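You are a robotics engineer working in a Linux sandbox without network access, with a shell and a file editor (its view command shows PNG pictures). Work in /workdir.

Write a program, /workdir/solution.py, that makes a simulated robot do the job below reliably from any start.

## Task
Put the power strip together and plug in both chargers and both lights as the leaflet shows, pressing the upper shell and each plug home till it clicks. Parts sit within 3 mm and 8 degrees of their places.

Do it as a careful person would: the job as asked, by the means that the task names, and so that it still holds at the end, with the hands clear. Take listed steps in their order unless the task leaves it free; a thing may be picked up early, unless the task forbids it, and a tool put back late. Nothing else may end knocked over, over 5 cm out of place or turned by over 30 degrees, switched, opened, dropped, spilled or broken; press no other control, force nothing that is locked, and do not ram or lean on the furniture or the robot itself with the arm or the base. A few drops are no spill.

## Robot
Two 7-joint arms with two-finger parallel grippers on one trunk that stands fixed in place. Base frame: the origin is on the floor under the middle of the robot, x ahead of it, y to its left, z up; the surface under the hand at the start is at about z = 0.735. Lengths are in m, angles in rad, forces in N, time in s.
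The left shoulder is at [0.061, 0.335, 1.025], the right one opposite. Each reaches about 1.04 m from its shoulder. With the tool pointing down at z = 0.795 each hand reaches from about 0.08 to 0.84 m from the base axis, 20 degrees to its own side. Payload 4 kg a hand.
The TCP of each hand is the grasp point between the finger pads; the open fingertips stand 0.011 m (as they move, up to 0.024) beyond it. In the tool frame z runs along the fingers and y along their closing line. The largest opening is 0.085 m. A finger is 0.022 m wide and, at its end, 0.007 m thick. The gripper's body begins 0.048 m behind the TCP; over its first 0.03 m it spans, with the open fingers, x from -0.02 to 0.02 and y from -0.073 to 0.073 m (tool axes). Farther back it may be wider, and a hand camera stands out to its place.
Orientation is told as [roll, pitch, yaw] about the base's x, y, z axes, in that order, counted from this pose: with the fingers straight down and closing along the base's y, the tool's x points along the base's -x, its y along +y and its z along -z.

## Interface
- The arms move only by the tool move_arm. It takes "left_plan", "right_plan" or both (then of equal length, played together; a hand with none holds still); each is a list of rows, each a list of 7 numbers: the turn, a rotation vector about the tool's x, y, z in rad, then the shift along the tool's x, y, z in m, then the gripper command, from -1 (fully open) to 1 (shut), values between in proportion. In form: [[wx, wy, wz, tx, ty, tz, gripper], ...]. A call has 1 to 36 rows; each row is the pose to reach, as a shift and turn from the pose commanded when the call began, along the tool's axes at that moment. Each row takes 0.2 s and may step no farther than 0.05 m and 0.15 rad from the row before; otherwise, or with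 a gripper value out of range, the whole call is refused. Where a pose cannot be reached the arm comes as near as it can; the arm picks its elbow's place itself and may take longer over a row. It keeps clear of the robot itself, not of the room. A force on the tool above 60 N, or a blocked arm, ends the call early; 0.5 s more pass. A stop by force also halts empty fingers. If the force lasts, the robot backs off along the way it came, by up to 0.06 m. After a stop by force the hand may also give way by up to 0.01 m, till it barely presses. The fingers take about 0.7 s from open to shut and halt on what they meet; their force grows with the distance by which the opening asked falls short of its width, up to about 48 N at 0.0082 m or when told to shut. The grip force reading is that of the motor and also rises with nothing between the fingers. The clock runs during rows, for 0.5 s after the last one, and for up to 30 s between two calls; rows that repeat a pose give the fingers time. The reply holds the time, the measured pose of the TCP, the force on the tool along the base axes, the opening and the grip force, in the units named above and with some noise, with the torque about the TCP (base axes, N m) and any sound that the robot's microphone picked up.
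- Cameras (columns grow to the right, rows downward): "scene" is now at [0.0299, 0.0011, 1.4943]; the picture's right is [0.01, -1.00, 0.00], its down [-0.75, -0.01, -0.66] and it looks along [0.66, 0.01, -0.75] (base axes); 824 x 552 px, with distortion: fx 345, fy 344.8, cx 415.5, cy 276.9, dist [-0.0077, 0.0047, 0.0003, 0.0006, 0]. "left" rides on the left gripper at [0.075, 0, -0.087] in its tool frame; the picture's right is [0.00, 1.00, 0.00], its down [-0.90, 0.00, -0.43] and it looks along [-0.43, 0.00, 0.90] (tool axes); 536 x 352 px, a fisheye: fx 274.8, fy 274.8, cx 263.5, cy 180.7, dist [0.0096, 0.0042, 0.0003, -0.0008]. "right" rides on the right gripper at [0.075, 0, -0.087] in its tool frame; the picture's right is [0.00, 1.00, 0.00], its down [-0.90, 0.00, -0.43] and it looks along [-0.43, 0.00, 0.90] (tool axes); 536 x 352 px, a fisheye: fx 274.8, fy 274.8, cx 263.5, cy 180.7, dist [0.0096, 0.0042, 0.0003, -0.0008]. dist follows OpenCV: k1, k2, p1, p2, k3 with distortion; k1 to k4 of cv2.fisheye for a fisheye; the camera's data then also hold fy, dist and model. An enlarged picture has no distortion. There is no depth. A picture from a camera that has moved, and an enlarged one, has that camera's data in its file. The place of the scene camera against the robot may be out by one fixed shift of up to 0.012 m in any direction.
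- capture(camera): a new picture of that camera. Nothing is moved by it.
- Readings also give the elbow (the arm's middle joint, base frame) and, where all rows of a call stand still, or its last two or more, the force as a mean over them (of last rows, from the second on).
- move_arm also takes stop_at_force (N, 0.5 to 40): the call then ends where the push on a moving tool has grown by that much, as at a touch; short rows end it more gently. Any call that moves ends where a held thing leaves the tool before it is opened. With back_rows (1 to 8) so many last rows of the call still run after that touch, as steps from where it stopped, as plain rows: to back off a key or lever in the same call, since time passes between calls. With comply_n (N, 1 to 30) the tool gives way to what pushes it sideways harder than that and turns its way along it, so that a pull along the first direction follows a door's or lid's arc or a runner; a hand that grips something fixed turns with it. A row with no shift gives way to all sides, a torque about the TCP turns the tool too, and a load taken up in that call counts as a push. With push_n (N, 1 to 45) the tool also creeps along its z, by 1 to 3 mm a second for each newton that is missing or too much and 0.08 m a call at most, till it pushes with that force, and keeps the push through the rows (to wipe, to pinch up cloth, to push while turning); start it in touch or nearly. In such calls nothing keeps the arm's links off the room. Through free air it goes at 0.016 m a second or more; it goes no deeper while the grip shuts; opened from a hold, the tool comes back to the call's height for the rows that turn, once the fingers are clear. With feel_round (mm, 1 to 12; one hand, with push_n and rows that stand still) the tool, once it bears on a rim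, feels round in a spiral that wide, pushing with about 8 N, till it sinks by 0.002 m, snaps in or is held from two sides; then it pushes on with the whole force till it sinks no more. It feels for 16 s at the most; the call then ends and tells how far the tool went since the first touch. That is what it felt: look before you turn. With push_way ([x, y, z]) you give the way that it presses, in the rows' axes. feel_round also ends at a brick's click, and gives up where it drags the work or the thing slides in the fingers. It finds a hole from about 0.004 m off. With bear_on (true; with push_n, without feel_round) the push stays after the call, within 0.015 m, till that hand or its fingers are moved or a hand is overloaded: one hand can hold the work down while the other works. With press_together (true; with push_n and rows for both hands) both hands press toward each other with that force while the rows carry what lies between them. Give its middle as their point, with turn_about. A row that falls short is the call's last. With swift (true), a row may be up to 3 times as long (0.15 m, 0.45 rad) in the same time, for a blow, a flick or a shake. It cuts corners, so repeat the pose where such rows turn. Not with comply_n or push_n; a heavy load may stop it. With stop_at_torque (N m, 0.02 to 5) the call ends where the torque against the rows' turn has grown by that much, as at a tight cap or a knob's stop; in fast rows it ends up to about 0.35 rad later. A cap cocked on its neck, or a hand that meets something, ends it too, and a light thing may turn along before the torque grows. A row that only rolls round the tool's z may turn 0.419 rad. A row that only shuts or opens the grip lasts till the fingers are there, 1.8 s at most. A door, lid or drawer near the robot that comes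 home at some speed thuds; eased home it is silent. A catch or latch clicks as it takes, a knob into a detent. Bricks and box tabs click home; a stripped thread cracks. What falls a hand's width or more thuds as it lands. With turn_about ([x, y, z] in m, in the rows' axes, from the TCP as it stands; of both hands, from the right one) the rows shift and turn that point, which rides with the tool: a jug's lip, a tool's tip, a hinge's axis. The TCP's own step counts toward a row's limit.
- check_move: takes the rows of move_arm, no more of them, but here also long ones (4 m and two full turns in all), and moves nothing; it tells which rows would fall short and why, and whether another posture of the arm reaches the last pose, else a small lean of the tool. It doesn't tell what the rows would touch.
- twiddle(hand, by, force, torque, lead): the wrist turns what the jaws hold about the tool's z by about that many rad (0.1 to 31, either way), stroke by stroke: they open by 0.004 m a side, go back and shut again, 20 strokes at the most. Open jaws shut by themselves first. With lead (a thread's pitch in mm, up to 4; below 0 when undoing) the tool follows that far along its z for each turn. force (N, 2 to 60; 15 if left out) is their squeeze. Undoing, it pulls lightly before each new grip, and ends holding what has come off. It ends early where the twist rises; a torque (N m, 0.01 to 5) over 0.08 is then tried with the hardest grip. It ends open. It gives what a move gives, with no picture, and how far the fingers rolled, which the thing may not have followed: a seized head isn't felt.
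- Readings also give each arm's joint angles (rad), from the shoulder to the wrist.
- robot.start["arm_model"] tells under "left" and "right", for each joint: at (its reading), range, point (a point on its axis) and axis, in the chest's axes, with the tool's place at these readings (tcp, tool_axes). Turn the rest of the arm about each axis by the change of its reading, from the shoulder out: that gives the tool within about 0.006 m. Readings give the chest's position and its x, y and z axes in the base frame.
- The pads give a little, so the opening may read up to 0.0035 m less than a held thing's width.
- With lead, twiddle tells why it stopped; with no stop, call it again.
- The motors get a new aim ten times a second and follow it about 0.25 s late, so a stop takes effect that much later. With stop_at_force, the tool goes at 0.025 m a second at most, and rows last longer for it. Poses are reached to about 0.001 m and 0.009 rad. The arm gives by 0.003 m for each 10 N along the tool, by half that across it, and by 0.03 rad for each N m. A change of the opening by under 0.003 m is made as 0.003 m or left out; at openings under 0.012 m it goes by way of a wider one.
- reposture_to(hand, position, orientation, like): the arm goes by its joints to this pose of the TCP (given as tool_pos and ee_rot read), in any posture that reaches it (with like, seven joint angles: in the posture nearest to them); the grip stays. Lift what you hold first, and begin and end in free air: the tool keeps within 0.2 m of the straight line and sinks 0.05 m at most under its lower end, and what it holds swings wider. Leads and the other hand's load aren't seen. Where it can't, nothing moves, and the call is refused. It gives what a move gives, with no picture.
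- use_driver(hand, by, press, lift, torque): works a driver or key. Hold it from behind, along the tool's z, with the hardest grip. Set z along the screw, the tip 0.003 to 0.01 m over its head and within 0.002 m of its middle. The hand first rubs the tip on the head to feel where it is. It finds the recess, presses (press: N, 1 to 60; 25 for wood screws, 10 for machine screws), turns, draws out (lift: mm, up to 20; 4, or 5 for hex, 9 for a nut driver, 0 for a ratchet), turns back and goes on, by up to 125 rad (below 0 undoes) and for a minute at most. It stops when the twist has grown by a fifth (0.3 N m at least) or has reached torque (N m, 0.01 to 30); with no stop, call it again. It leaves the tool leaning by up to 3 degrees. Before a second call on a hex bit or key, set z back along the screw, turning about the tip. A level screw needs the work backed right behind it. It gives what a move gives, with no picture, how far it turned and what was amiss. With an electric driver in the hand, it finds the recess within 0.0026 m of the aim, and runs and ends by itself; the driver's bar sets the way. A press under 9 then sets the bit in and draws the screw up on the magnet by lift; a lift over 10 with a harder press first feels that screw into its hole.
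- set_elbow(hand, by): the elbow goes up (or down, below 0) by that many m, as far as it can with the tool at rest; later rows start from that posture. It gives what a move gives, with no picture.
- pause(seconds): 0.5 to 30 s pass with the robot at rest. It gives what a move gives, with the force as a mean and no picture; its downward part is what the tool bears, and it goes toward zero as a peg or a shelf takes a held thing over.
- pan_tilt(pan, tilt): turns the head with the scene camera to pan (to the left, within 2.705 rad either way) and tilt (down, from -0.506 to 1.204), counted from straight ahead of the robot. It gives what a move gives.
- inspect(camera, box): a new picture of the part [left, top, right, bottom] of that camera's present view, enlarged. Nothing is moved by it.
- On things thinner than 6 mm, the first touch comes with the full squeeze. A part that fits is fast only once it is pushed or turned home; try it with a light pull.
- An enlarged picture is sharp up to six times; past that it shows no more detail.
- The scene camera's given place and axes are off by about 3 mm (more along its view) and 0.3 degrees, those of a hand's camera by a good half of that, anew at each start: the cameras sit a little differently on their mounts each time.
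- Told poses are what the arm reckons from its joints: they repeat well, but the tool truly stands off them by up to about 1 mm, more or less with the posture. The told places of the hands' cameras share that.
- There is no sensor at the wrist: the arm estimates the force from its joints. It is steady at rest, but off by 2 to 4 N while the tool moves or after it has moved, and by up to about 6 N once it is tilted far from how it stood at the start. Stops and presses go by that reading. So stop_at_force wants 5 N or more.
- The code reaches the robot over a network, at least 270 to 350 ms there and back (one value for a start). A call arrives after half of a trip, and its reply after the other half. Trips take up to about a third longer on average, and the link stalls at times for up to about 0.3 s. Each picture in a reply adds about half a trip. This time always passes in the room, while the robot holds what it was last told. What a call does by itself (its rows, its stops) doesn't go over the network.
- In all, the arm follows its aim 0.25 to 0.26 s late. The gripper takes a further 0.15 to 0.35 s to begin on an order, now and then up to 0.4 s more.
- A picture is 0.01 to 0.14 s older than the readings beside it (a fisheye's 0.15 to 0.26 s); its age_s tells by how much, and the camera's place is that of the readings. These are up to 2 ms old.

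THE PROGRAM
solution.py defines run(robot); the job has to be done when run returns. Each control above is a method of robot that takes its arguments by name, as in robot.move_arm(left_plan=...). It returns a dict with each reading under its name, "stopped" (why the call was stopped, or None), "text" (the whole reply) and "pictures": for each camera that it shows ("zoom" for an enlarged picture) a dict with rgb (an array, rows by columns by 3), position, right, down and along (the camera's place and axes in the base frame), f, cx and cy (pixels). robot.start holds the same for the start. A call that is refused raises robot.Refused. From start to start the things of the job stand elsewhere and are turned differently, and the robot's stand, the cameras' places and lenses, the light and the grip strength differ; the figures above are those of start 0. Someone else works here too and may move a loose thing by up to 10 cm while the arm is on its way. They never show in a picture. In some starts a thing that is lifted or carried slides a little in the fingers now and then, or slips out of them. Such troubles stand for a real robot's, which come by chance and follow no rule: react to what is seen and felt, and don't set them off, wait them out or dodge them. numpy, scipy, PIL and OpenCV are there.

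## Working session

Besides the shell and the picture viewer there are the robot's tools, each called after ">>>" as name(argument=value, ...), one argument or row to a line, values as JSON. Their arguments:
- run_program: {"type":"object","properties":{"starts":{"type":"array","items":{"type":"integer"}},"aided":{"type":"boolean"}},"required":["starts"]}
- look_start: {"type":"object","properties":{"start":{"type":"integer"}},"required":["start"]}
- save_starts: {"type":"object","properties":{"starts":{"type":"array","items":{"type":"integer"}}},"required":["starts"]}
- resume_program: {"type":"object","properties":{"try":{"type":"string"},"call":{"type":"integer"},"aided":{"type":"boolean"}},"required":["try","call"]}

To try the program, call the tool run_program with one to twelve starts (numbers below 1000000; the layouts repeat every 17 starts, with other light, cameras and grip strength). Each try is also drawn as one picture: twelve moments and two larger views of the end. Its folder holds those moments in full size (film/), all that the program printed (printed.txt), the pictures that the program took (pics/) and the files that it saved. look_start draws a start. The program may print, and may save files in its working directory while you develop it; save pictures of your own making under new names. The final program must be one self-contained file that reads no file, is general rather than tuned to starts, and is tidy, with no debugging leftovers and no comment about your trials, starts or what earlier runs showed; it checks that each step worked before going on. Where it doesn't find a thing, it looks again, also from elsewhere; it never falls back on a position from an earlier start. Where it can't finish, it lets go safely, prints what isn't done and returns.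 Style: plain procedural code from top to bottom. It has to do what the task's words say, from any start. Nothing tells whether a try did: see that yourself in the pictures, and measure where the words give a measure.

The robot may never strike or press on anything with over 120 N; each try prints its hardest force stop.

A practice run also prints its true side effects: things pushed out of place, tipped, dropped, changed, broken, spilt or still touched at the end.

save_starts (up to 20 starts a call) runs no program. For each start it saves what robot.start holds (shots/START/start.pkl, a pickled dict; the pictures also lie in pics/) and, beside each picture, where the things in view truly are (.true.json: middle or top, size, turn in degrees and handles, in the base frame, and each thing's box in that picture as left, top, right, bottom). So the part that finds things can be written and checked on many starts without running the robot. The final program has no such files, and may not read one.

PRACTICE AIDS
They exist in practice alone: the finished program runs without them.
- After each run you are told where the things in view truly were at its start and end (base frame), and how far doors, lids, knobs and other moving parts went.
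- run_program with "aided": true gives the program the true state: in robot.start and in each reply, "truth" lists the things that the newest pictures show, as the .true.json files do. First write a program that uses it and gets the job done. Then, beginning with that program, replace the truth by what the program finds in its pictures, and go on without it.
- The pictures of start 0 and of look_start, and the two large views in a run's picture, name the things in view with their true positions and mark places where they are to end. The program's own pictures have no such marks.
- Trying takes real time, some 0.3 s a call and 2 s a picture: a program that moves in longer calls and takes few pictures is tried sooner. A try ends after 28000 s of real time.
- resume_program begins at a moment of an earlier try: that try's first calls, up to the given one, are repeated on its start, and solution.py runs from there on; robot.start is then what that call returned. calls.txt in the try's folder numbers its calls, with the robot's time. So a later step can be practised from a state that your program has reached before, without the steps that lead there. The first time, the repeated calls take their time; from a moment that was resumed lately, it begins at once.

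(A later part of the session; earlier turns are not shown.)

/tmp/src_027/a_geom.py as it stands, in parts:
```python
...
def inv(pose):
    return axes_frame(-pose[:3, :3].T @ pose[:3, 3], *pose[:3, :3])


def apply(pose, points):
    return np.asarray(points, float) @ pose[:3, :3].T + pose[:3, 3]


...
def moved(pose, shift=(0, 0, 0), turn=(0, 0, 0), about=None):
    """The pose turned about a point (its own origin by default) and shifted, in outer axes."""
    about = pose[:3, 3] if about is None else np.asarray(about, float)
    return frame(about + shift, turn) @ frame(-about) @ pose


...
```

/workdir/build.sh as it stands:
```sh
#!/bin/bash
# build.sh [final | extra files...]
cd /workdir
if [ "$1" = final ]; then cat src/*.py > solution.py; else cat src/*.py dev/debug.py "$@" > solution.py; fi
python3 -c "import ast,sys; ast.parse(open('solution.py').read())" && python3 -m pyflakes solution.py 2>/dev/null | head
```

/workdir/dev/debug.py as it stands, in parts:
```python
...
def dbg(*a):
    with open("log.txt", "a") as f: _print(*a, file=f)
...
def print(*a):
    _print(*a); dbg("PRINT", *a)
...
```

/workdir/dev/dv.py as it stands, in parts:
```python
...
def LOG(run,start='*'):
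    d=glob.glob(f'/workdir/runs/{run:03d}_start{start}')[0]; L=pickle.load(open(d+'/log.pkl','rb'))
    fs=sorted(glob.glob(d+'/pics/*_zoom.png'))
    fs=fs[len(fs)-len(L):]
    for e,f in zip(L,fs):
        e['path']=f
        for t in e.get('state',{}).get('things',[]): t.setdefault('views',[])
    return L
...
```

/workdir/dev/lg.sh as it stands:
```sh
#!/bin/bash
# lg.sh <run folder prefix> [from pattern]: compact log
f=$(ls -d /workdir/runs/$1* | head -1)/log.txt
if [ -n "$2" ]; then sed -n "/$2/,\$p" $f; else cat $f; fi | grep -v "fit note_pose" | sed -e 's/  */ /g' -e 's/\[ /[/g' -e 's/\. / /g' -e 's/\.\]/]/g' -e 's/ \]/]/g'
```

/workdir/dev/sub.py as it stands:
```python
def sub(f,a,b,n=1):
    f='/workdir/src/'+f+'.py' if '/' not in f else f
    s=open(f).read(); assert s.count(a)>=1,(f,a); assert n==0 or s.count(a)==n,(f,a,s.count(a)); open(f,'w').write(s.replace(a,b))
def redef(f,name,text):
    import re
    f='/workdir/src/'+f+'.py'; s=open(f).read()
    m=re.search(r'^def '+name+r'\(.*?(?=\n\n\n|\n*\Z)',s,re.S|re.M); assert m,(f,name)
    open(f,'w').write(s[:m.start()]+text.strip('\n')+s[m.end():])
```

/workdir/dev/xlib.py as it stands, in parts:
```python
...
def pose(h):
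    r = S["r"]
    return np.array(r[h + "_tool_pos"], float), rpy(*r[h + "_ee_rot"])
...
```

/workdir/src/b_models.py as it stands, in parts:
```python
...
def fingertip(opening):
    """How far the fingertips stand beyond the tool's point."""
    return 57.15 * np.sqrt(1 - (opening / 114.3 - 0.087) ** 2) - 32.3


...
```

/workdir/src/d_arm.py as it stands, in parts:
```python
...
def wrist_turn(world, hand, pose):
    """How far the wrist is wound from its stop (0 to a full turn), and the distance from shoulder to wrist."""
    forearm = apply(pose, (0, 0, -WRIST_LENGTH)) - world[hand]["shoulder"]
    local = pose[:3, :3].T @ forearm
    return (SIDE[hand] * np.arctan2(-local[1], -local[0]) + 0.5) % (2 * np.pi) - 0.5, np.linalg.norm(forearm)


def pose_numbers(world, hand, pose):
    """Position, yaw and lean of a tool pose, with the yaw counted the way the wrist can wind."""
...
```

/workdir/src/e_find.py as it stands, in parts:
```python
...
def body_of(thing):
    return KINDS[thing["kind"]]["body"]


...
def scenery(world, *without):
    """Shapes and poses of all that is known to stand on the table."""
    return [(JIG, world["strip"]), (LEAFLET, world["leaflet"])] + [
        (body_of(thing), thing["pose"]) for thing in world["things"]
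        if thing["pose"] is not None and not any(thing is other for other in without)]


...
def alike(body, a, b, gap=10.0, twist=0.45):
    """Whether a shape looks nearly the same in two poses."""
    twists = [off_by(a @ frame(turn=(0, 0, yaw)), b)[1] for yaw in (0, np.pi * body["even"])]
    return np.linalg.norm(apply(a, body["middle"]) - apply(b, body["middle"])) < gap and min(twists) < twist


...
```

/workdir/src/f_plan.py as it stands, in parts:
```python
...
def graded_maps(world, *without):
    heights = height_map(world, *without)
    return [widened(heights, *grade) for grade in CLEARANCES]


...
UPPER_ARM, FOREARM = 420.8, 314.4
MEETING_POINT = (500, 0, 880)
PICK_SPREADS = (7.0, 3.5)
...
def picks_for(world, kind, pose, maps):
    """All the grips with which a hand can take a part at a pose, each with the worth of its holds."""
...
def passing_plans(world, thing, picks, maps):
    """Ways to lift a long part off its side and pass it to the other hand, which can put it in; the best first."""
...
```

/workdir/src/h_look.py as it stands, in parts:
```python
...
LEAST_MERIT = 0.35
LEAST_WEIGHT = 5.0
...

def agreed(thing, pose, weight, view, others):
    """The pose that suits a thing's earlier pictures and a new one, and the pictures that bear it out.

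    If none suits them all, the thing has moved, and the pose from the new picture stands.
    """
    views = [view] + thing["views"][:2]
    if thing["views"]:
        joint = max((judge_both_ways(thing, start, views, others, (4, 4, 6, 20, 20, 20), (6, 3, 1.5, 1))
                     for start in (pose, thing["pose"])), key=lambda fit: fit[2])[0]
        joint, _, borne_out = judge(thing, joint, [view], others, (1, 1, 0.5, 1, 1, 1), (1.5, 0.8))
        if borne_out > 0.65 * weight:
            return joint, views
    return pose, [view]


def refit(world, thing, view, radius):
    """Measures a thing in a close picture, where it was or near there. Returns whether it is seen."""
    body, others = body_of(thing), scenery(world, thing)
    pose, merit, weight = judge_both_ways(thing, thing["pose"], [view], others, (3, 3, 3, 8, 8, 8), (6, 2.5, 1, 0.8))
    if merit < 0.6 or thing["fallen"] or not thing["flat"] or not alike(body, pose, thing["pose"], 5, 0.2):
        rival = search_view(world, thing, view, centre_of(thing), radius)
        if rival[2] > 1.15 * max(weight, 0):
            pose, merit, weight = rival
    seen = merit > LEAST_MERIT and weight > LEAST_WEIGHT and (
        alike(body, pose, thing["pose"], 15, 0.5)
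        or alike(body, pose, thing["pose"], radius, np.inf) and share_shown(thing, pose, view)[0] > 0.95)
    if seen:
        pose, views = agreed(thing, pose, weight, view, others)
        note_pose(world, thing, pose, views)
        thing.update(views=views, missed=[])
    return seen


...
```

```bash
cd /workdir && dev/lg.sh 030_start43 "==" | grep -v "fit " | cut -c1-190 | head -70; echo; echo ------; dev/lg.sh 030_start47 "==" | grep -v "fit " | cut -c1-190 | head -90
```

```text
== contact bar (call 18)
 #19 t66 r [379.8 -479.7 1001] e [-0.2 0.3 1] [-1 2 1] F [1 0 1] w85.1 0N 
 PLAN contact bar l worth -4.6 w3/17 tip [0 0 12] pick yaw 89 lean 35H r726 place yaw 90 lean 35H r574 1.1s
 #21 t71 l [776.9 67.3 821.3] e [0.1 -0.6 -0.3] [0 2 -5] F [-1 -1 3] w16.8 0N 
 #22 pic 9 left f 498 look_closely
 LOOK contact bar True [774.6 54.6 750.6] tilt 0 /0 err [-0.4 -0.4 -0.4] flat 0.1s
 #23 t73 l [775.2 68.3 810.9] e [0.6 -0.5 2.9] [-2 -1 0] F [-2 0 4] w16.8 0N 
 #24 t75 l [773.6 68.9 772.8] e [-1 0.1 -3.7] [0 2 1] F [0 -1 3] w16.8 0N ELBOW 1092 8.0 
 #25 t77 l [774.1 69.3 773.3] e [-0.5 0.5 -3.2] [2 0 2] F [0 1 3] w2.6 34N ELBOW 1093 
 #26 t78 l [773.9 69.4 815.1] e [-0.7 0.6 -3.4] [2 2 1] F [0 0 2] w2.6 34N 
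INJECT contact bar 4/5 [620 42 819]
PRINT Trouble: the contact bar was dropped for practice
 #28 t84 l [379.7 479.4 1000.5] e [-0.3 -0.6 0.5] [4 2 3] F [-1 0 3] w12.9 0N 
== contact bar (call 28)
 #29 pic 10 scene f 1245 scene_views
 #30 pic 11 scene f 1299 scene_views
 SURVEY contact bar [606.4 28.8 776.7] tilt 7 /90 err [-13.6 -0.2 19.7] 
 SURVEYED 7.0s
 #31 t96 l [602 23.6 859.9] e [0.1 -0.6 -0.1] [2 -2 1] F [1 1 2] w85.1 0N 
 #32 pic 12 left f 457 look_closely
 LOOK contact bar True [616.6 29.6 767.2] tilt 68 /90 err [-3.4 0.6 10.2] 4.4s
 #33 t105 l [621.5 24.9 850.4] e [0.7 0.1 -0.1] [-5 5 2] F [0 0 2] w85.1 0N 
 #34 pic 13 left f 613 look_closely
 AGREED 2 moved 1.0 mm 0.03 rad
 LOOK contact bar True [619.8 28.9 757.1] tilt 90 /90 err [-0.2 -0.1 0.1] 5.1s
 #35 t126 l [379.3 479.6 1000.1] e [-0.7 -0.4 0.1] [2 -3 -1] F [1 0 2] w85.1 0N 
 PLAN contact bar r STAGE worth -9.0 w14/28 tip [58 0 7] pick yaw -91 lean 0 r643 place yaw -151 lean 45 r522 12.0s
 #37 t130 r [619.5 -28.7 826.5] e [0.4 0.4 -0.4] [0 -2 -2] F [0 0 0] w27.7 0N 
 #38 pic 14 right f 543 look_closely
 AGREED 3 moved 1.0 mm 0.01 rad
 LOOK contact bar True [621 28.8 757.5] tilt 90 /90 err [1 -0.2 0.5] 5.2s
 #39 t137 r [620.1 -29.7 814.3] e [0.2 -0.5 0.5] [0 -2 -3] F [0 0 0] w27.7 0N 
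 #40 t139 r [619.5 -29.3 781] e [-0.4 -0.1 -1.3] [-1 2 -3] F [0 0 0] w27.7 0N 8.0 
 #41 t141 r [619.6 -29.3 777.7] e [-0.3 -0.1 -0.6] [-2 0 -3] F [0 1 0] w27.7 0N 8.0 
 #42 t142 r [619.8 -29.3 777] e [-0.1 -0.1 -0.7] [-2 0 -3] F [0 0 0] w27.7 0N 
 #43 t144 r [621.1 -29.4 779.7] e [1.2 -0.2 2] [0 -5 -3] F [2 -1 3] w13.5 29N 
 PASS l worth -2.2 w3/17 tip [0 0 10] pick yaw 22 lean 47H r423 place yaw 90 lean 15H r606
 #44 t145 r [619.8 -29.8 818.6] e [-0.1 -0.6 -0.4] [-1 2 -3] F [1 0 -1] w13.5 29N 
 #45 t150 r [454.2 -37.5 900.5] e [0 -0 0.1] [1 -2 0] F [2 0 -2] w13.5 30N 
 #46 t154 l [490 56.1 934.9] e [0.3 -0.2 0.3] [1 3 6] F [-1 1 4] w17.2 0N 
 #47 pic 15 left f 506 pass_on
 #48 t156 l [490.4 55.5 934.8] e [1.1 -0 0.4] [2 1 -3] F [-2 1 3] w17.2 0N 
 #49 t158 l [493.8 22.6 903.4] e [0 -0.4 -0.3] [2 1 -3] F [-1 0 4] w17.2 0N 8.0 
 #50 t160 l [493.8 22.8 903.6] e [0 -0.1 -0] [1 1 -3] F [-1 0 4] w2.6 34N 
 #51 t162 r [454.2 -37.4 900.5] e [0 0.1 0] [1 -3 0] F [1 1 0] w27.7 0N 
 #52 t163 r [469.5 -65.6 932.4] e [0.2 -0.3 -0] [0 -4 0] F [0 1 -1] w27.7 0N 
 #53 t168 r [379.9 -480.5 1000.2] e [-0.1 -0.5 0.2] [0 3 -1] F [1 0 0] w27.7 0N 
INJECT contact bar 1/18 [523 26 888]
PRINT Trouble: the contact bar was dropped for practice
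 #55 t173 l [378.3 480.4 998.7] e [-1.7 0.4 -1.3] [-3 -2 2] F [0 0 2] w12.9 0N heard: thud
== contact bar (call 55)
 #56 pic 16 scene f 1245 scene_views
 #57 pic 17 scene f 1299 scene_views
 SURVEY contact bar NONE 
 SURVEYED 14.2s
 #58 t192 r [558.2 -26.7 924.6] e [0.3 0.4 -0.6] [1 4 -1] F [0 -1 0] w85.1 0N 
 #59 pic 18 right f 316 find_again
 #60 t200 r [692.4 70.7 833.5] e [-0.6 0.4 -0.5] [2 3 0] F [-1 1 0] w85.1 0N 
 #61 pic 19 right f 417 look_closely
 LOOK contact bar True [715 61.3 759.1] tilt 0 /0 err [-0 6.3 8.1] flat 4.8s
 LOOK contact bar False [716.7 54.1 750.7] tilt 0 /0 err [1.7 -0.9 -0.3] flat 0.0s
 #62 t209 r [684.5 51.5 838.5] e [-0.3 -0.2 0.1] [-3 2 0] F [1 1 0] w85.1 0N 
 #63 pic 20 right f 736 look_closely
 AGREED 1 moved 0.0 mm 0.00 rad
 LOOK contact bar True [715.7 54.3 750.6] tilt 0 /0 err [0.7 -0.7 -0.4] flat 8.3s
 LOOK contact bar False [716.7 54.1 750.7] tilt 0 /0 err [1.7 -0.9 -0.3] flat 0.0s
 PLAN contact bar None 0.4s
PRINT Trouble: there is no way to grip the contact bar
 #64 t228 r [380.3 -480 1000.1] e [0.3 0 0.1] [-3 1 -1] F [1 0 0] w85.1 0N 
== contact bar (call 64)

------
== contact bar (call 18)
 #19 t63 r [379.8 -479.6 1000.8] e [-0.2 0.4 0.8] [1 -2 -3] F [1 1 0] w85.3 0N 
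 PLAN contact bar l worth -4.0 w3/17 tip [0 0 12] pick yaw 90 lean 35H r721 place yaw 90 lean 35H r572 1.2s
 #21 t68 l [774 68.2 820.7] e [-0.6 -0.6 -0.9] [2 -2 0] F [-3 2 0] w17.1 0N 
 #22 pic 9 left f 494 look_closely
 LOOK contact bar True [775.2 55.6 750.6] tilt 0 /0 err [0.2 0.6 -0.4] flat 0.1s
 #23 t69 l [774.8 69.4 807.6] e [-0.5 -0.4 -0.4] [2 -2 2] F [-1 1 1] w17.1 0N 
 #24 t72 l [775 69.7 775.8] e [-0.3 -0.1 -0.7] [2 -2 4] F [-2 0 0] w17.1 0N ELBOW 1093 8.0 
 #25 t73 l [775.1 69.6 776] e [-0.2 -0.2 -0.5] [2 -2 -5] F [-1 0 -1] w2.9 41N ELBOW 1090 
 #26 t75 l [774.5 70.1 820.7] e [-0.8 0.3 -0.5] [4 -2 -5] F [-3 1 0] w2.9 41N 
INJECT contact bar 1/5 [651 48 821]
PRINT Trouble: the contact bar was dropped for practice
 #28 t80 l [381.1 480 1000.4] e [1.1 0 0.4] [-1 3 -6] F [0 0 0] w12.8 0N 
== contact bar (call 28)
 #29 pic 10 scene f 1366 scene_views
 #30 pic 11 scene f 1209 scene_views
 SURVEY contact bar [688 42.8 750.7] tilt 0 /90 err [-5 -0.2 5.7] flat
 SURVEYED 9.8s
 #31 t95 l [666.8 49.2 831.6] e [0.3 -0.8 0.5] [3 0 -4] F [-2 1 0] w85.3 0N 
 #32 pic 12 left f 451 look_closely
 LOOK contact bar True [693.4 43.8 745.3] tilt 90 /90 err [0.4 0.8 0.3] flat 4.1s
 #33 t104 l [662.1 53.6 822] e [0.9 0.3 0.2] [-4 4 1] F [-2 0 1] w85.3 0N 
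 #34 pic 13 left f 609 look_closely
 AGREED 2 moved 0.2 mm 0.01 rad
 LOOK contact bar True [693.6 43 745.4] tilt 90 /90 err [0.6 -0 0.4] flat 5.7s
 LOOK contact bar True [716.6 55.1 749.8] tilt 10 /7 err [2.6 0.1 -1.2] 0.2s
 #35 t120 l [379.6 479.9 1000.3] e [-0.4 -0.1 0.3] [4 -1 -4] F [-1 0 0] w85.3 0N 
 PLAN contact bar r STAGE worth -10.4 w14/20 tip [63 0 7] pick yaw -90 lean 0 r711 place yaw -151 lean 45 r516 6.1s
 #37 t124 r [692.8 -19.3 814.8] e [-0.8 0.7 -0.4] [-3 0 7] F [-2 1 0] w20.9 0N 
 #38 pic 14 right f 592 look_closely
 AGREED 3 moved 0.4 mm 0.03 rad
 LOOK contact bar True [693.3 42.7 745.7] tilt 90 /90 err [0.3 -0.3 0.7] flat 8.4s
 AGREED 2 moved 2.2 mm 0.02 rad
 LOOK contact bar True [714.2 55 751.7] tilt 8 /7 err [0.2 -0 0.7] 1.4s
 PLAN contact bar None 0.5s
 PUSH contact bar [693 43 746] left tip [693.2 131.2 745] shift [0 -20 -0] 0.8s
 #39 t140 r [379.5 -479.1 1000.5] e [-0.5 0.9 0.5] [3 -3 1] F [0 1 -2] w20.9 0N 
 #40 t143 l [693.7 131.3 800.2] e [0.5 0.1 0.4] [2 3 -1] F [-3 2 2] w0.0 26N 
 #41 t146 l [693.6 131.3 769.4] e [0.4 0.1 -0.2] [2 3 -1] F [-2 0 2] w0.0 27N 8.0 
 #42 t148 l [693.9 107.3 770] e [0.7 0.1 0.4] [2 3 -1] F [-1 0 0] w0.0 27N 8.0 
 #43 t150 l [692.9 117.5 814.8] e [-0.3 0.3 0.2] [0 2 -1] F [0 0 0] w0.0 27N 
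== contact bar (call 43)
 #44 t153 l [672.3 30.6 826.3] e [0.2 0.1 0.2] [0 -2 -1] F [-3 -1 2] w85.3 0N 
 #45 pic 15 left f 389 look_closely
 LOOK contact bar True [693.3 23.4 745.3] tilt 90 /90 err [0.3 0.4 0.3] flat 3.6s
 AGREED 3 moved 0.1 mm 0.00 rad
 LOOK contact bar True [714.5 55.6 751.6] tilt 8 /7 err [0.5 0.6 0.6] 0.7s
 #46 t161 l [663.5 31.6 823.3] e [0.4 0.7 0.4] [-1 3 -1] F [-2 1 2] w85.3 0N 
 #47 pic 16 left f 599 look_closely
 AGREED 2 moved 1.2 mm 0.03 rad
 LOOK contact bar True [693.7 23.3 745.4] tilt 90 /90 err [0.7 0.3 0.4] flat 5.5s
 AGREED 3 moved 1.7 mm 0.01 rad
 LOOK contact bar True [714.4 55.4 751.9] tilt 9 /7 err [0.4 0.4 0.9] 1.7s
 #48 t178 l [379.2 479.7 999.9] e [-0.8 -0.3 -0.1] [3 -3 6] F [-1 1 0] w85.3 0N 
 PLAN contact bar r STAGE worth -8.9 w14/28 tip [60 0 7] pick yaw -90 lean 0 r703 place yaw -151 lean 45 r518 5.6s
 #50 t183 r [693.1 -37.4 814] e [-0.6 -0.2 -1.2] [0 0 2] F [-1 0 2] w28.1 0N 
 #51 pic 17 right f 588 look_closely
 AGREED 3 moved 1.0 mm 0.03 rad
 LOOK contact bar True [693.2 22.8 745.9] tilt 90 /90 err [0.2 -0.2 0.9] flat 5.3s
 #52 t189 r [692.8 -37.3 802.2] e [-0.5 0.4 -0] [0 -2 -2] F [1 -1 2] w28.1 0N 
 #53 t192 r [693 -38.4 769.8] e [-0.3 -0.7 -0.9] [0 0 0] F [1 2 2] w28.1 0N 8.0 
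 #54 t193 r [693.3 -38 767.5] e [-0 -0.3 0.8] [0 0 0] F [0 1 4] w28.1 0N 8.0 
 #55 t194 r [693.2 -38 767.5] e [-0.1 -0.3 0] [0 0 0] F [1 1 5] w28.1 0N 
 #56 t196 r [693.3 -37.9 768.1] e [-0 -0.2 0.6] [0 -2 0] F [0 2 5] w13.6 39N 
 PASS l worth -2.2 w3/17 tip [0 0 10] pick yaw 22 lean 47H r423 place yaw 90 lean 15H r604
 #57 t198 r [692.5 -36.9 818.8] e [-0.8 0.8 -0.3] [0 0 0] F [-2 1 0] w13.6 39N 
 #58 t203 r [451.8 -39.3 900.6] e [-0.1 -0.6 0.2] [2 2 2] F [0 -1 -1] w13.6 39N 
 #59 t206 l [488.5 54.8 934.2] e [-1 -1 -0.5] [2 -2 3] F [-2 1 2] w16.5 0N 
 #60 pic 18 left f 504 pass_on
 #61 t208 l [489.8 56.1 933.5] e [0.2 -0.2 -0.3] [-1 -1 0] F [-2 1 2] w16.5 0N 
 #62 t210 l [493.7 23.7 903.2] e [-0.4 -0.1 0.2] [1 2 -2] F [-2 1 1] w16.5 0N 8.0 
 #63 t212 l [493.9 23.8 903.5] e [-0.1 0 0.5] [1 1 1] F [-2 1 2] w2.9 41N 
 #64 t214 r [451.9 -39.3 900.6] e [0 -0.5 0.1] [3 0 0] F [1 0 1] w27.3 0N 
 #65 t215 r [466.7 -66.4 932.3] e [-0.4 0.3 -0.1] [3 0 0] F [-1 -2 1] w27.3 0N 
 #66 t220 r [380.3 -479.6 1001.1] e [0.3 0.4 1.1] [-1 4 4] F [0 1 1] w27.3 0N 
INJECT contact bar 0/18 [515 25 892]
PRINT Trouble: the contact bar was dropped for practice
 #68 t225 l [379.2 480.6 997.8] e [-0.8 0.6 -2.2] [-1 -4 -3] F [-2 1 0] w12.8 0N 
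== contact bar (call 68)
 #69 pic 19 scene f 1366 scene_views
 #70 pic 20 scene f 1209 scene_views
 SURVEY contact bar NONE flat
 SURVEYED 14.6s
 #71 t244 r [558.5 -27.3 925] e [0.4 0.1 -0.3] [-3 -3 -3] F [0 0 0] w85.3 0N 
 #72 pic 21 right f 316 find_again
 #73 t252 r [688.1 41.3 839.8] e [0.7 -0.5 -0.1] [-3 1 0] F [0 2 1] w85.3 0N 
 #74 pic 22 right f 430 look_closely
 LOOK contact bar True [715.3 52.4 757.2] tilt 4 /0 err [0.3 -2.6 6.2] 4.7s
 AGREED 1 moved 0.0 mm 0.00 rad
 LOOK contact bar True [714.8 54.8 751.3] tilt 9 /0 err [-0.2 -0.2 0.3] 0.4s
```

```bash
cd /workdir && cat dev/t_pass.py; cat dev/replay.py | head -40; ls runs/030_start43 runs/030_start47 runs/029_start40
```

```text
exec(open('/workdir/dev/replay.py').read().split("if __name__")[0])
def show(w,p,pose):
    def one(T):
        n=pose_numbers(w,p['hand'],T); return f"yaw {np.degrees(n[3]):.0f} lean {np.degrees(np.linalg.norm(n[4:])):.0f} r{wrist_turn(w,p['hand'],T)[1]:.0f} wound {wrist_turn(w,p['hand'],T)[0]:.1f}"
    return f"{p['hand'][0]} worth {p['worth']:.1f} w{p['width']:.0f}/{p['opening']:.0f} tip {apply(p['grasp'],(0,0,fingertip(p['width']))).round(1)} pick {one(pose@p['grasp'])} place {one(p['target']@p['grasp'])}"
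for s,i in ((40,16),(41,16),(44,16),(45,16)):
    e=LOG(19,s)[i]; w=e['state']; v=view_of(e); enlarge=lambda *a,**k: v
    p0=e['fits'][0][2]; t=min([t for t in w['things'][:2] if t['pose'] is not None],key=lambda t:off_by(t['pose'],p0)[0])
    look_closely(w,e['camera'],t)
    for o in w['things'][:2]:
        if o is not t: o['pose']=None
    t0=time.time(); maps=graded_maps(w,t); picks=picks_for(w,t['kind'],t['pose'],maps); P=passing_plans(w,t,picks,maps)
    print(s,len(picks),len(P),'%.1fs'%(time.time()-t0))
    for p in P[:1]: print('  ',show(w,p,t['pose']),'\n     ',show(w,p['onward'],p['target']))
# replay.py TAG run:start[:pic,pic]... : runs the looking function again on logged pictures
exec(open('/workdir/dev/dv.py').read())
import time,copy
NAMES={'contact bar':'brass contact bar','green charger':'green travel charger','pink charger':'pink travel charger','night light':'orange night light','stick lamp':'purple stick lamp'}
def view_of(e):
    v=LV(e)
    if e['camera']!='scene': v['hand']=[(hand_cover(e['width']),e['tool'])]
    return v
def vs_truth(t,e):
    if t['pose'] is None: return 'NONE'
    c=centre_of(t); tilt=np.degrees(np.arccos(np.clip(t['pose'][2,2],-1,1)))
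    cand=[x for x in e['truth'] or [] if x['name']==NAMES.get(t['kind'],t['kind'])]
    if not cand: return f"{c.round(1)} tilt {tilt:.0f}"
    b=min(cand,key=lambda x:np.linalg.norm(1000*np.array(x['centre'])-c))
    return f"err {(c-1000*np.array(b['centre'])).round(1)} tilt {tilt:.0f}/{b['tilt']}"
FITS=[]
_fp=fit_pose
def fit_pose(body,pose,views,spread,others=(),reaches=(4,1.5,.8),axes=np.eye(4),**k):
    r=_fp(body,pose,views,spread,others,reaches,axes,**k)
    d=axes[:3,:3].T@(apply(r[0],body['middle'])-apply(pose,body['middle']))
    FITS.append(f"d{d.round(1)} r{np.degrees(axes[:3,:3].T@turn_of(r[0]@inv(pose))).round().astype(int)} {r[1]:.2f}/{r[2]:.0f}")
    return r
def entries(args,tag):
    for a in args:
        p=a.split(':'); L=LOG(int(p[0]),p[1])
        for i,e in enumerate(L):
            if e['tag']==tag and (len(p)<3 or str(i) in p[2].split(',')): yield f"{p[0]}:{p[1]}:{i}",e
def squeeze(s): return re.sub(r'\[ ','[',re.sub(' +',' ',s))
if __name__=='__main__':
    tag=sys.argv[1]; ims=[]
    for name,e in entries(sys.argv[2:],tag):
        w=copy.deepcopy(e['state']); v=view_of(e); enlarge=lambda *a,**k: v; FITS.clear(); h=e['camera']; t0=time.time()
        try:
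            if tag=='look_at_load':
                t=w[h]['load']; look_at_load(w,h); print(squeeze(f"{name} {t['kind']} {vs_truth(t,e)} | "+' | '.join(FITS)))
            if tag=='look_closely':
                who,kind,p0,_=e['fits'][0]
                t=min([t for t in w['things'] if t['kind']==kind and t['pose'] is not None],key=lambda t:off_by(t['pose'],p0)[0])
                look_closely(w,h,t); print(squeeze(f"{name} {t['kind']} {vs_truth(t,e)} {t['flat']} {len(FITS)} fits {time.time()-t0:.1f}s"))
            ims.append(draw(v,[(body_of(t),t['pose'])],cv2.imread(e['path']),covers_in(v,[])))
runs/029_start40:
calls.txt
film
film.png
log.pkl
log.txt
pics
printed.txt
solution.py
state113.pkl
state124.pkl
state18.pkl
state28.pkl
state54.pkl
state88.pkl
state98.pkl

runs/030_start43:
calls.txt
film
film.png
log.pkl
log.txt
pics
printed.txt
solution.py
state18.pkl
state28.pkl
state55.pkl
state64.pkl

runs/030_start47:
calls.txt
film
film.png
log.pkl
log.txt
pics
printed.txt
solution.py
state18.pkl
state28.pkl
state43.pkl
state68.pkl
state77.pkl
```

```bash
cd /workdir && cat > dev/t_pass2.py <<'E'
exec(open('/workdir/dev/replay.py').read().split("if __name__")[0])
def show(w,p,pose):
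    def one(T):
        n=pose_numbers(w,p['hand'],T); return f"yaw {np.degrees(n[3]):.0f} lean {np.degrees(np.linalg.norm(n[4:])):.0f} r{wrist_turn(w,p['hand'],T)[1]:.0f} wound {wrist_turn(w,p['hand'],T)[0]:.1f}"
    return f"{p['hand'][0]} worth {p['worth']:.1f} tip {apply(p['grasp'],(0,0,fingertip(p['width']))).round()} pick {one(pose@p['grasp'])} place {one(p['target']@p['grasp'])}"
for s,i in ((43,14),(47,17)):
    e=LOG(30,s)[i]; w=e['state']
    t=w['things'][0]
    maps=graded_maps(w,t); picks=picks_for(w,t['kind'],t['pose'],maps)
    for MEETING_POINT in ((500,0,880),(600,0,850),(640,0,840),(680,0,840)):
        t0=time.time(); P=passing_plans(w,t,picks,maps)
        print(s,MEETING_POINT,len(picks),len(P),'%.1fs'%(time.time()-t0))
        for p in P[:1]: print('  ',show(w,p,t['pose']),'\n     ',show(w,p['onward'],p['target']))
E
python3 dev/t_pass2.py
```

```text
43 (500, 0, 880) 8 144 10.5s
   r worth -9.0 tip [58.  0.  7.] pick yaw -91 lean 0 r643 wound 2.1 place yaw -151 lean 45 r522 wound 3.1 
      l worth -2.2 tip [ 0.  0. 10.] pick yaw 22 lean 47 r423 wound 0.7 place yaw 90 lean 15 r606 wound 1.9
43 (600, 0, 850) 8 142 9.7s
   r worth -8.9 tip [58.  0.  7.] pick yaw -91 lean 0 r643 wound 2.1 place yaw -151 lean 45 r615 wound 3.0 
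      l worth -1.6 tip [0. 0. 8.] pick yaw 24 lean 46 r492 wound 0.6 place yaw 90 lean 10 r618 wound 2.0
43 (640, 0, 840) 8 126 8.9s
   r worth -8.9 tip [58.  0.  7.] pick yaw -91 lean 0 r643 wound 2.1 place yaw -151 lean 45 r653 wound 3.0 
      l worth -1.6 tip [0. 0. 8.] pick yaw 24 lean 46 r530 wound 0.6 place yaw 90 lean 10 r618 wound 2.0
43 (680, 0, 840) 8 114 8.2s
   r worth -8.9 tip [58.  0.  7.] pick yaw -91 lean 0 r643 wound 2.1 place yaw -151 lean 45 r693 wound 2.9 
      l worth -1.6 tip [0. 0. 8.] pick yaw 24 lean 46 r569 wound 0.5 place yaw 90 lean 10 r618 wound 2.0
47 (500, 0, 880) 2 42 5.1s
   r worth -8.9 tip [60.  0.  7.] pick yaw -90 lean 0 r703 wound 2.0 place yaw -151 lean 45 r518 wound 3.1 
      l worth -2.2 tip [ 0.  0. 10.] pick yaw 22 lean 47 r423 wound 0.7 place yaw 90 lean 15 r604 wound 2.0
47 (600, 0, 850) 2 33 4.6s
   r worth -8.8 tip [60.  0.  7.] pick yaw -90 lean 0 r703 wound 2.0 place yaw -151 lean 45 r611 wound 3.0 
      l worth -1.6 tip [0. 0. 8.] pick yaw 24 lean 46 r492 wound 0.6 place yaw 90 lean 10 r616 wound 2.0
47 (640, 0, 840) 2 31 4.4s
   r worth -8.8 tip [60.  0.  7.] pick yaw -90 lean 0 r703 wound 2.0 place yaw -151 lean 45 r649 wound 3.0 
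      l worth -1.6 tip [0. 0. 8.] pick yaw 24 lean 46 r529 wound 0.6 place yaw 90 lean 10 r616 wound 2.0
47 (680, 0, 840) 2 27 4.1s
   r worth -8.8 tip [60.  0.  7.] pick yaw -90 lean 0 r703 wound 2.0 place yaw -151 lean 45 r689 wound 2.9 
      l worth -1.6 tip [0. 0. 8.] pick yaw 24 lean 46 r569 wound 0.5 place yaw 90 lean 10 r616 wound 2.0
```

```bash
cd /workdir && python3 - <<'E'
exec(open('dev/sub.py').read())
sub('f_plan','MEETING_POINT = (500, 0, 880)','MEETING_POINT = (660, 0, 860)')
sub('h_look','''    seen = merit > LEAST_MERIT and weight > LEAST_WEIGHT and (
''','''    seen = merit > LEAST_MERIT and weight > LEAST_WEIGHT and not is_twin(world, thing, pose) and (
''')
sub('h_look','''def agreed(''','''def is_twin(world, thing, pose):
    """Whether what was found for a thing is another, known one of the same kind."""
    body = body_of(thing)
    return any(other is body and alike(body, pose, place, 0.8 * np.ptp(body["skin"], axis=0).min(), np.inf)
               for other, place in scenery(world, thing))


def agreed(''')
E
cat > dev/x_offset.py <<'E'

# ---- practice only: the held part is believed to sit elsewhere in the fingers ----
_OFFSET = 3.0
_dice2 = []
_lal = look_at_load
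def look_at_load(world, hand):
    _lal(world, hand)
    arm = world[hand]; t = arm["load"]
    if not _dice2: _dice2.append(np.random.default_rng(int(world["robot"].start["pictures"]["scene"]["rgb"].sum())))
    if _tb.extract_stack()[-2].name == "set_in" and not t.get("offset"):
        t["offset"] = True
        a = _dice2[0].uniform(0, 2 * np.pi); d = _OFFSET * np.array([np.cos(a), np.sin(a), 0])
        t["pose"] = moved(t["pose"], d); arm["grasp"] = inv(t["pose"]) @ arm["pose"]
        dbg("OFFSET", d.round(1))
E
./build.sh dev/x_offset.py
```

```text
(no output)
```

>>> run_program(
  starts=[63,65],
  aided=true,
)

```text
start 63: the program ran to its end; ended at 842 s after 379 calls; force stops 0; side effects: none; picture: runs/031_start63/film.png
truly, at the start (base frame, m): brass contact bar middle [0.715, 0.055, 0.751], turned -90.0 degrees; brass contact bar middle [0.775, 0.055, 0.751], turned -90.0 degrees; overload breaker middle [0.58, 0.295, 0.76], turned -84.0 degrees; rocker module middle [0.59, 0.23, 0.761], turned -95.0 degrees; charging module middle [0.67, 0.285, 0.759], turned -86.0 degrees; socket insert middle [0.76, 0.28, 0.759], turned -87.0 degrees; socket insert middle [0.75, 0.2, 0.759], turned -96.0 degrees; socket insert middle [0.66, -0.314, 0.759], turned -82.0 degrees; upper shell middle [0.67, 0.365, 0.759], turned 0.0 degrees; green travel charger middle [0.796, -0.244, 0.756], turned -95.0 degrees; pink travel charger middle [0.714, -0.311, 0.756], turned -50.0 degrees; orange night light middle [0.668, -0.231, 0.759], turned 5.0 degrees; purple stick lamp middle [0.75, -0.095, 0.777], turned -90.0 degrees; lower shell middle [0.61, 0.04, 0.75], turned -90.0 degrees; blue work board middle [0.67, 0.04, 0.748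], turned -90.0 degrees; teal pyjama shorts middle [0.731, 0.125, 0.635], its own corners (two of the hem, then the upper outer ends) [[0.49, 0.44, 0.639], [0.497, -0.195, 0.639], [0.975, -0.071, 0.639], [0.97, 0.323, 0.644]], the middle of its top edge [0.973, 0.128, 0.635], 100% lying open
truly, at the end (base frame, m): brass contact bar middle [0.602, 0.024, 0.755], turned -90.0 degrees; brass contact bar middle [0.62, 0.025, 0.755], turned -90.0 degrees; overload breaker middle [0.611, 0.145, 0.764], turned -90.0 degrees; rocker module middle [0.611, 0.118, 0.765], turned -90.0 degrees; charging module middle [0.61, -0.067, 0.763], turned -90.0 degrees; socket insert middle [0.611, 0.076, 0.763], turned -90.0 degrees; socket insert middle [0.611, 0.029, 0.763], turned -90.0 degrees; socket insert middle [0.611, -0.02, 0.763], turned -90.0 degrees; upper shell middle [0.611, 0.041, 0.763], turned -90.0 degrees; green travel charger middle [0.611, 0.077, 0.791], turned 90.0 degrees; pink travel charger middle [0.612, 0.029, 0.79], turned -90.0 degrees; orange night light middle [0.612, -0.019, 0.793], turned -90.0 degrees; purple stick lamp middle [0.61, -0.067, 0.798], turned -90.0 degrees
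Trouble: the fingers met something on the way to the socket insert
Trouble: the fingers met something on the way to the socket insert
Trouble: the pink charger slipped out of the fingers
The power strip is together and all four plugs have clicked home.

start 65: the program ran to its end; ended at 657 s after 313 calls; force stops 0; side effects: none; picture: runs/031_start65/film.png
truly, at the start (base frame, m): brass contact bar middle [0.715, 0.055, 0.751], turned -90.0 degrees; brass contact bar middle [0.775, 0.055, 0.751], turned -90.0 degrees; overload breaker middle [0.58, 0.295, 0.76], turned -84.0 degrees; rocker module middle [0.59, 0.23, 0.761], turned -95.0 degrees; charging module middle [0.67, 0.285, 0.759], turned -86.0 degrees; socket insert middle [0.76, 0.28, 0.759], turned -87.0 degrees; socket insert middle [0.75, 0.2, 0.759], turned -96.0 degrees; socket insert middle [0.532, -0.238, 0.759], turned -18.0 degrees; upper shell middle [0.67, 0.365, 0.759], turned 0.0 degrees; green travel charger middle [0.7, -0.255, 0.756], turned 37.0 degrees; pink travel charger middle [0.827, -0.264, 0.755], turned 0.0 degrees; orange night light middle [0.643, -0.28, 0.759], turned 123.0 degrees; purple stick lamp middle [0.75, -0.095, 0.777], turned -90.0 degrees; lower shell middle [0.61, 0.04, 0.75], turned -90.0 degrees; blue work board middle [0.67, 0.04, 0.748], turned -90.0 degrees; teal pyjama shorts middle [0.731, 0.135, 0.635], its own corners (two of the hem, then the upper outer ends) [[0.494, 0.453, 0.639], [0.491, -0.182, 0.639], [0.971, -0.065, 0.639], [0.973, 0.328, 0.644]], the middle of its top edge [0.972, 0.133, 0.635], 100% lying open
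truly, at the end (base frame, m): brass contact bar middle [0.6, 0.024, 0.755], turned -90.0 degrees; brass contact bar middle [0.619, 0.023, 0.755], turned -90.0 degrees; overload breaker middle [0.61, 0.142, 0.764], turned -90.0 degrees; rocker module middle [0.61, 0.115, 0.765], turned -90.0 degrees; charging module middle [0.609, -0.07, 0.763], turned -90.0 degrees; socket insert middle [0.61, 0.074, 0.763], turned -90.0 degrees; socket insert middle [0.609, 0.026, 0.763], turned -90.0 degrees; socket insert middle [0.609, -0.021, 0.763], turned -90.0 degrees; upper shell middle [0.61, 0.038, 0.763], turned -90.0 degrees; green travel charger middle [0.61, 0.074, 0.791], turned 90.0 degrees; pink travel charger middle [0.609, 0.026, 0.791], turned -90.0 degrees; orange night light middle [0.608, -0.022, 0.793], turned -90.0 degrees; purple stick lamp middle [0.609, -0.07, 0.798], turned -90.0 degrees
Trouble: the green charger isn't where it was
The power strip is together and all four plugs have clicked home.
```

```bash
cd /workdir && dev/lg.sh 031_start63 "==" | cut -c1-170 | sed -n 1,62p
```

```text
== contact bar (call 18)
 #19 t62 r [379.7 -479.9 1001.1] e [-0.3 0.1 1.1] [-2 -3 1] F [0 -1 0] w85.3 0N 
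 PLAN contact bar l worth -3.9 w3/17 tip [0 0 12] pick yaw 90 lean 35H r720 place yaw 91 lean 35H r570 1.0s
 #21 t66 l [774.9 69.5 821.3] e [-0 -0.4 -0.3] [-1 0 1] F [1 1 0] w17.2 0N 
 #22 pic 9 left f 496 look_closely
 fit judge contact bar d [0.1 -1 -0.6] deg [-1.5 0.2 -0.6] sc 0.67 sup 148
 fit judge contact bar d [0 0.1 -0] deg [-0.4 0 -0] sc 0.67 sup 148
 LOOK contact bar True [775.2 54 750.6] tilt 0 /0 err [0.2 -1 -0.4] flat 0.1s
 #23 t68 l [775.6 67.8 808.7] e [0.4 -0.4 0.7] [-2 -2 3] F [2 0 0] w17.2 0N 
 #24 t70 l [774.8 67.9 775.6] e [-0.4 -0.3 -0.9] [-2 2 1] F [1 0 0] w17.2 0N ELBOW 1091 8.0 
 #25 t72 l [775.2 68.6 776.1] e [-0 0.4 -0.4] [-2 0 2] F [2 0 0] w2.7 36N ELBOW 1092 
 #26 t73 l [775.1 68.3 821.1] e [-0.1 0.1 -0.3] [-2 0 2] F [1 0 0] w2.7 37N 
 #27 t76 l [618.6 42.8 821.3] e [-0.4 0.3 -0.1] [0 0 -1] F [1 1 0] w2.7 36N 
 #28 pic 10 left f 439 look_at_load
 fit look_at_load contact bar d [0.7 -0.3 -0.1] deg [0 -0 0] sc 0.50 sup 83
 fit look_at_load contact bar d [0.7 -0.3 -0] deg [-0.4 -0 0] sc 0.50 sup 87
 LOAD [619 28.9 795.8] tilt 0 /0 err [-0 -0.1 -0.2] None
OFFSET [1.9 -2.4 0]
 #29 pic 11 left f 313 arm_error
 fit arm_error JIG d [0 -0.1 0.2] deg [-0 -0.2 -0.5] sc 0.54 sup 292
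 #30 t78 l [617.6 44.9 821.4] e [-0 0.3 0] [1 6 -1] F [2 1 -1] w2.7 37N 
 #31 t80 l [618 45.1 794.2] e [0.4 0.5 -0] [1 -2 1] F [1 1 2] w2.7 37N 8.0 
 #32 t82 l [618.7 44.3 785.3] e [1.1 -0.3 0.6] [1 -4 0] F [2 1 3] w2.7 36N 8.0 
 #33 t83 l [617.5 44.7 785] e [-0.1 0.1 0.3] [1 -4 0] F [2 2 1] w14.0 0N 
 #34 t85 l [618.1 44.9 830.3] e [0.5 0.3 0.3] [1 -5 1] F [1 0 -1] w14.0 0N 
 #35 pic 12 left f 548 seated
 fit judge contact bar d [0.3 1 -0.2] deg [0.9 0.2 0.1] sc 0.73 sup 85
 fit judge contact bar d [-0 -0 -0] deg [0 0.1 0] sc 0.73 sup 85
 SEATED True
== contact bar (call 35)
 #36 t89 l [695.2 61.2 828.4] e [0.3 -0.3 -0] [-2 -1 -3] F [0 2 0] w85.3 0N 
 #37 pic 13 left f 610 look_closely
 fit judge contact bar d [-1.5 -1 1.1] deg [1.3 1.9 -1] sc 0.67 sup 130
 fit judge contact bar d [0 -0.1 -0.1] deg [0.3 0 0] sc 0.67 sup 130
 LOOK contact bar True [715.7 55 750.7] tilt 0 /0 err [0.7 -0 -0.3] flat 0.3s
 PLAN contact bar l worth -0.8 w3/17 tip [0 0 7] pick yaw 90 lean 5H r706 place yaw 91 lean 5H r611 0.6s
 #39 t94 l [715.9 57.7 819.6] e [0.2 0.6 -0.7] [0 3 -2] F [-1 0 0] w17.2 0N 
 #40 pic 14 left f 493 look_closely
 fit judge contact bar d [-0.2 -0.6 -0.2] deg [-0.3 -0 -0.1] sc 0.63 sup 121
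 fit judge contact bar d [0 -0 -0.1] deg [0.1 -0 0] sc 0.63 sup 121
 fit judge contact bar d [0.1 0 -1] deg [2.1 -0.7 0.1] sc 0.62 sup 247
 fit judge contact bar d [-0 -0 -0] deg [0 -0 -0] sc 0.61 sup 240
 fit judge contact bar d [-0 -0.5 -1.2] deg [1.8 -0.7 -0] sc 0.61 sup 240
 fit judge contact bar d [0 -0 -0] deg [0 0 0] sc 0.61 sup 240
 fit judge contact bar d [-0.1 -0.1 -0.1] deg [-0.1 -0 -0.1] sc 0.57 sup 107
 AGREED 2 moved 1.1 mm 0.04 rad
 LOOK contact bar True [715.6 54.9 750.7] tilt 0 /0 err [0.6 -0.1 -0.3] flat 0.5s
 #41 t96 l [715.7 57 807.7] e [0.1 -0.1 0.9] [-2 2 -1] F [0 0 1] w17.2 0N 
 #42 t98 l [715.8 57.1 774.9] e [0.2 0 -0.4] [0 3 -1] F [0 1 1] w17.2 0N 8.0 
 #43 t100 l [715.3 56.8 775.7] e [-0.3 -0.3 0.4] [0 3 -1] F [0 1 0] w2.7 36N 
 #44 t101 l [715.9 57.2 820.8] e [0.3 0.1 0] [0 2 -1] F [0 0 -1] w2.7 37N 
 #45 t103 l [600 29.8 820.5] e [-0.1 0.2 -0.3] [5 1 3] F [0 0 -1] w2.7 36N 
 #46 pic 15 left f 400 look_at_load
 fit look_at_load contact bar d [-0.4 -0.2 -0.1] deg [0 0 -0.4] sc 0.54 sup 94
 fit look_at_load contact bar d [-0.4 -0.2 -0.1] deg [-0.2 0 -0.4] sc 0.51 sup 89
 LOAD [600.2 27.6 795.4] tilt 0 /1 err [0.2 0.6 -0.6] None
OFFSET [-2 -2.2 0]
 #47 pic 16 left f 268 arm_error
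 fit arm_error JIG d [-0.1 -0.3 0.1] deg [-0.1 -0.1 -0.6] sc 0.56 sup 271
 #48 t106 l [602.6 32.6 821] e [0 -0.1 0.3] [-4 1 -4] F [0 0 0] w2.7 37N 
 #49 t108 l [602.3 32.7 793.4] e [-0.3 0 -0.3] [-4 3 -4] F [1 1 1] w2.7 36N 8.0 
 #50 t110 l [603.3 32.4 787.8] e [0.7 -0.3 3.6] [-1 -1 -2] F [0 1 5] w2.7 37N 8.0 
```

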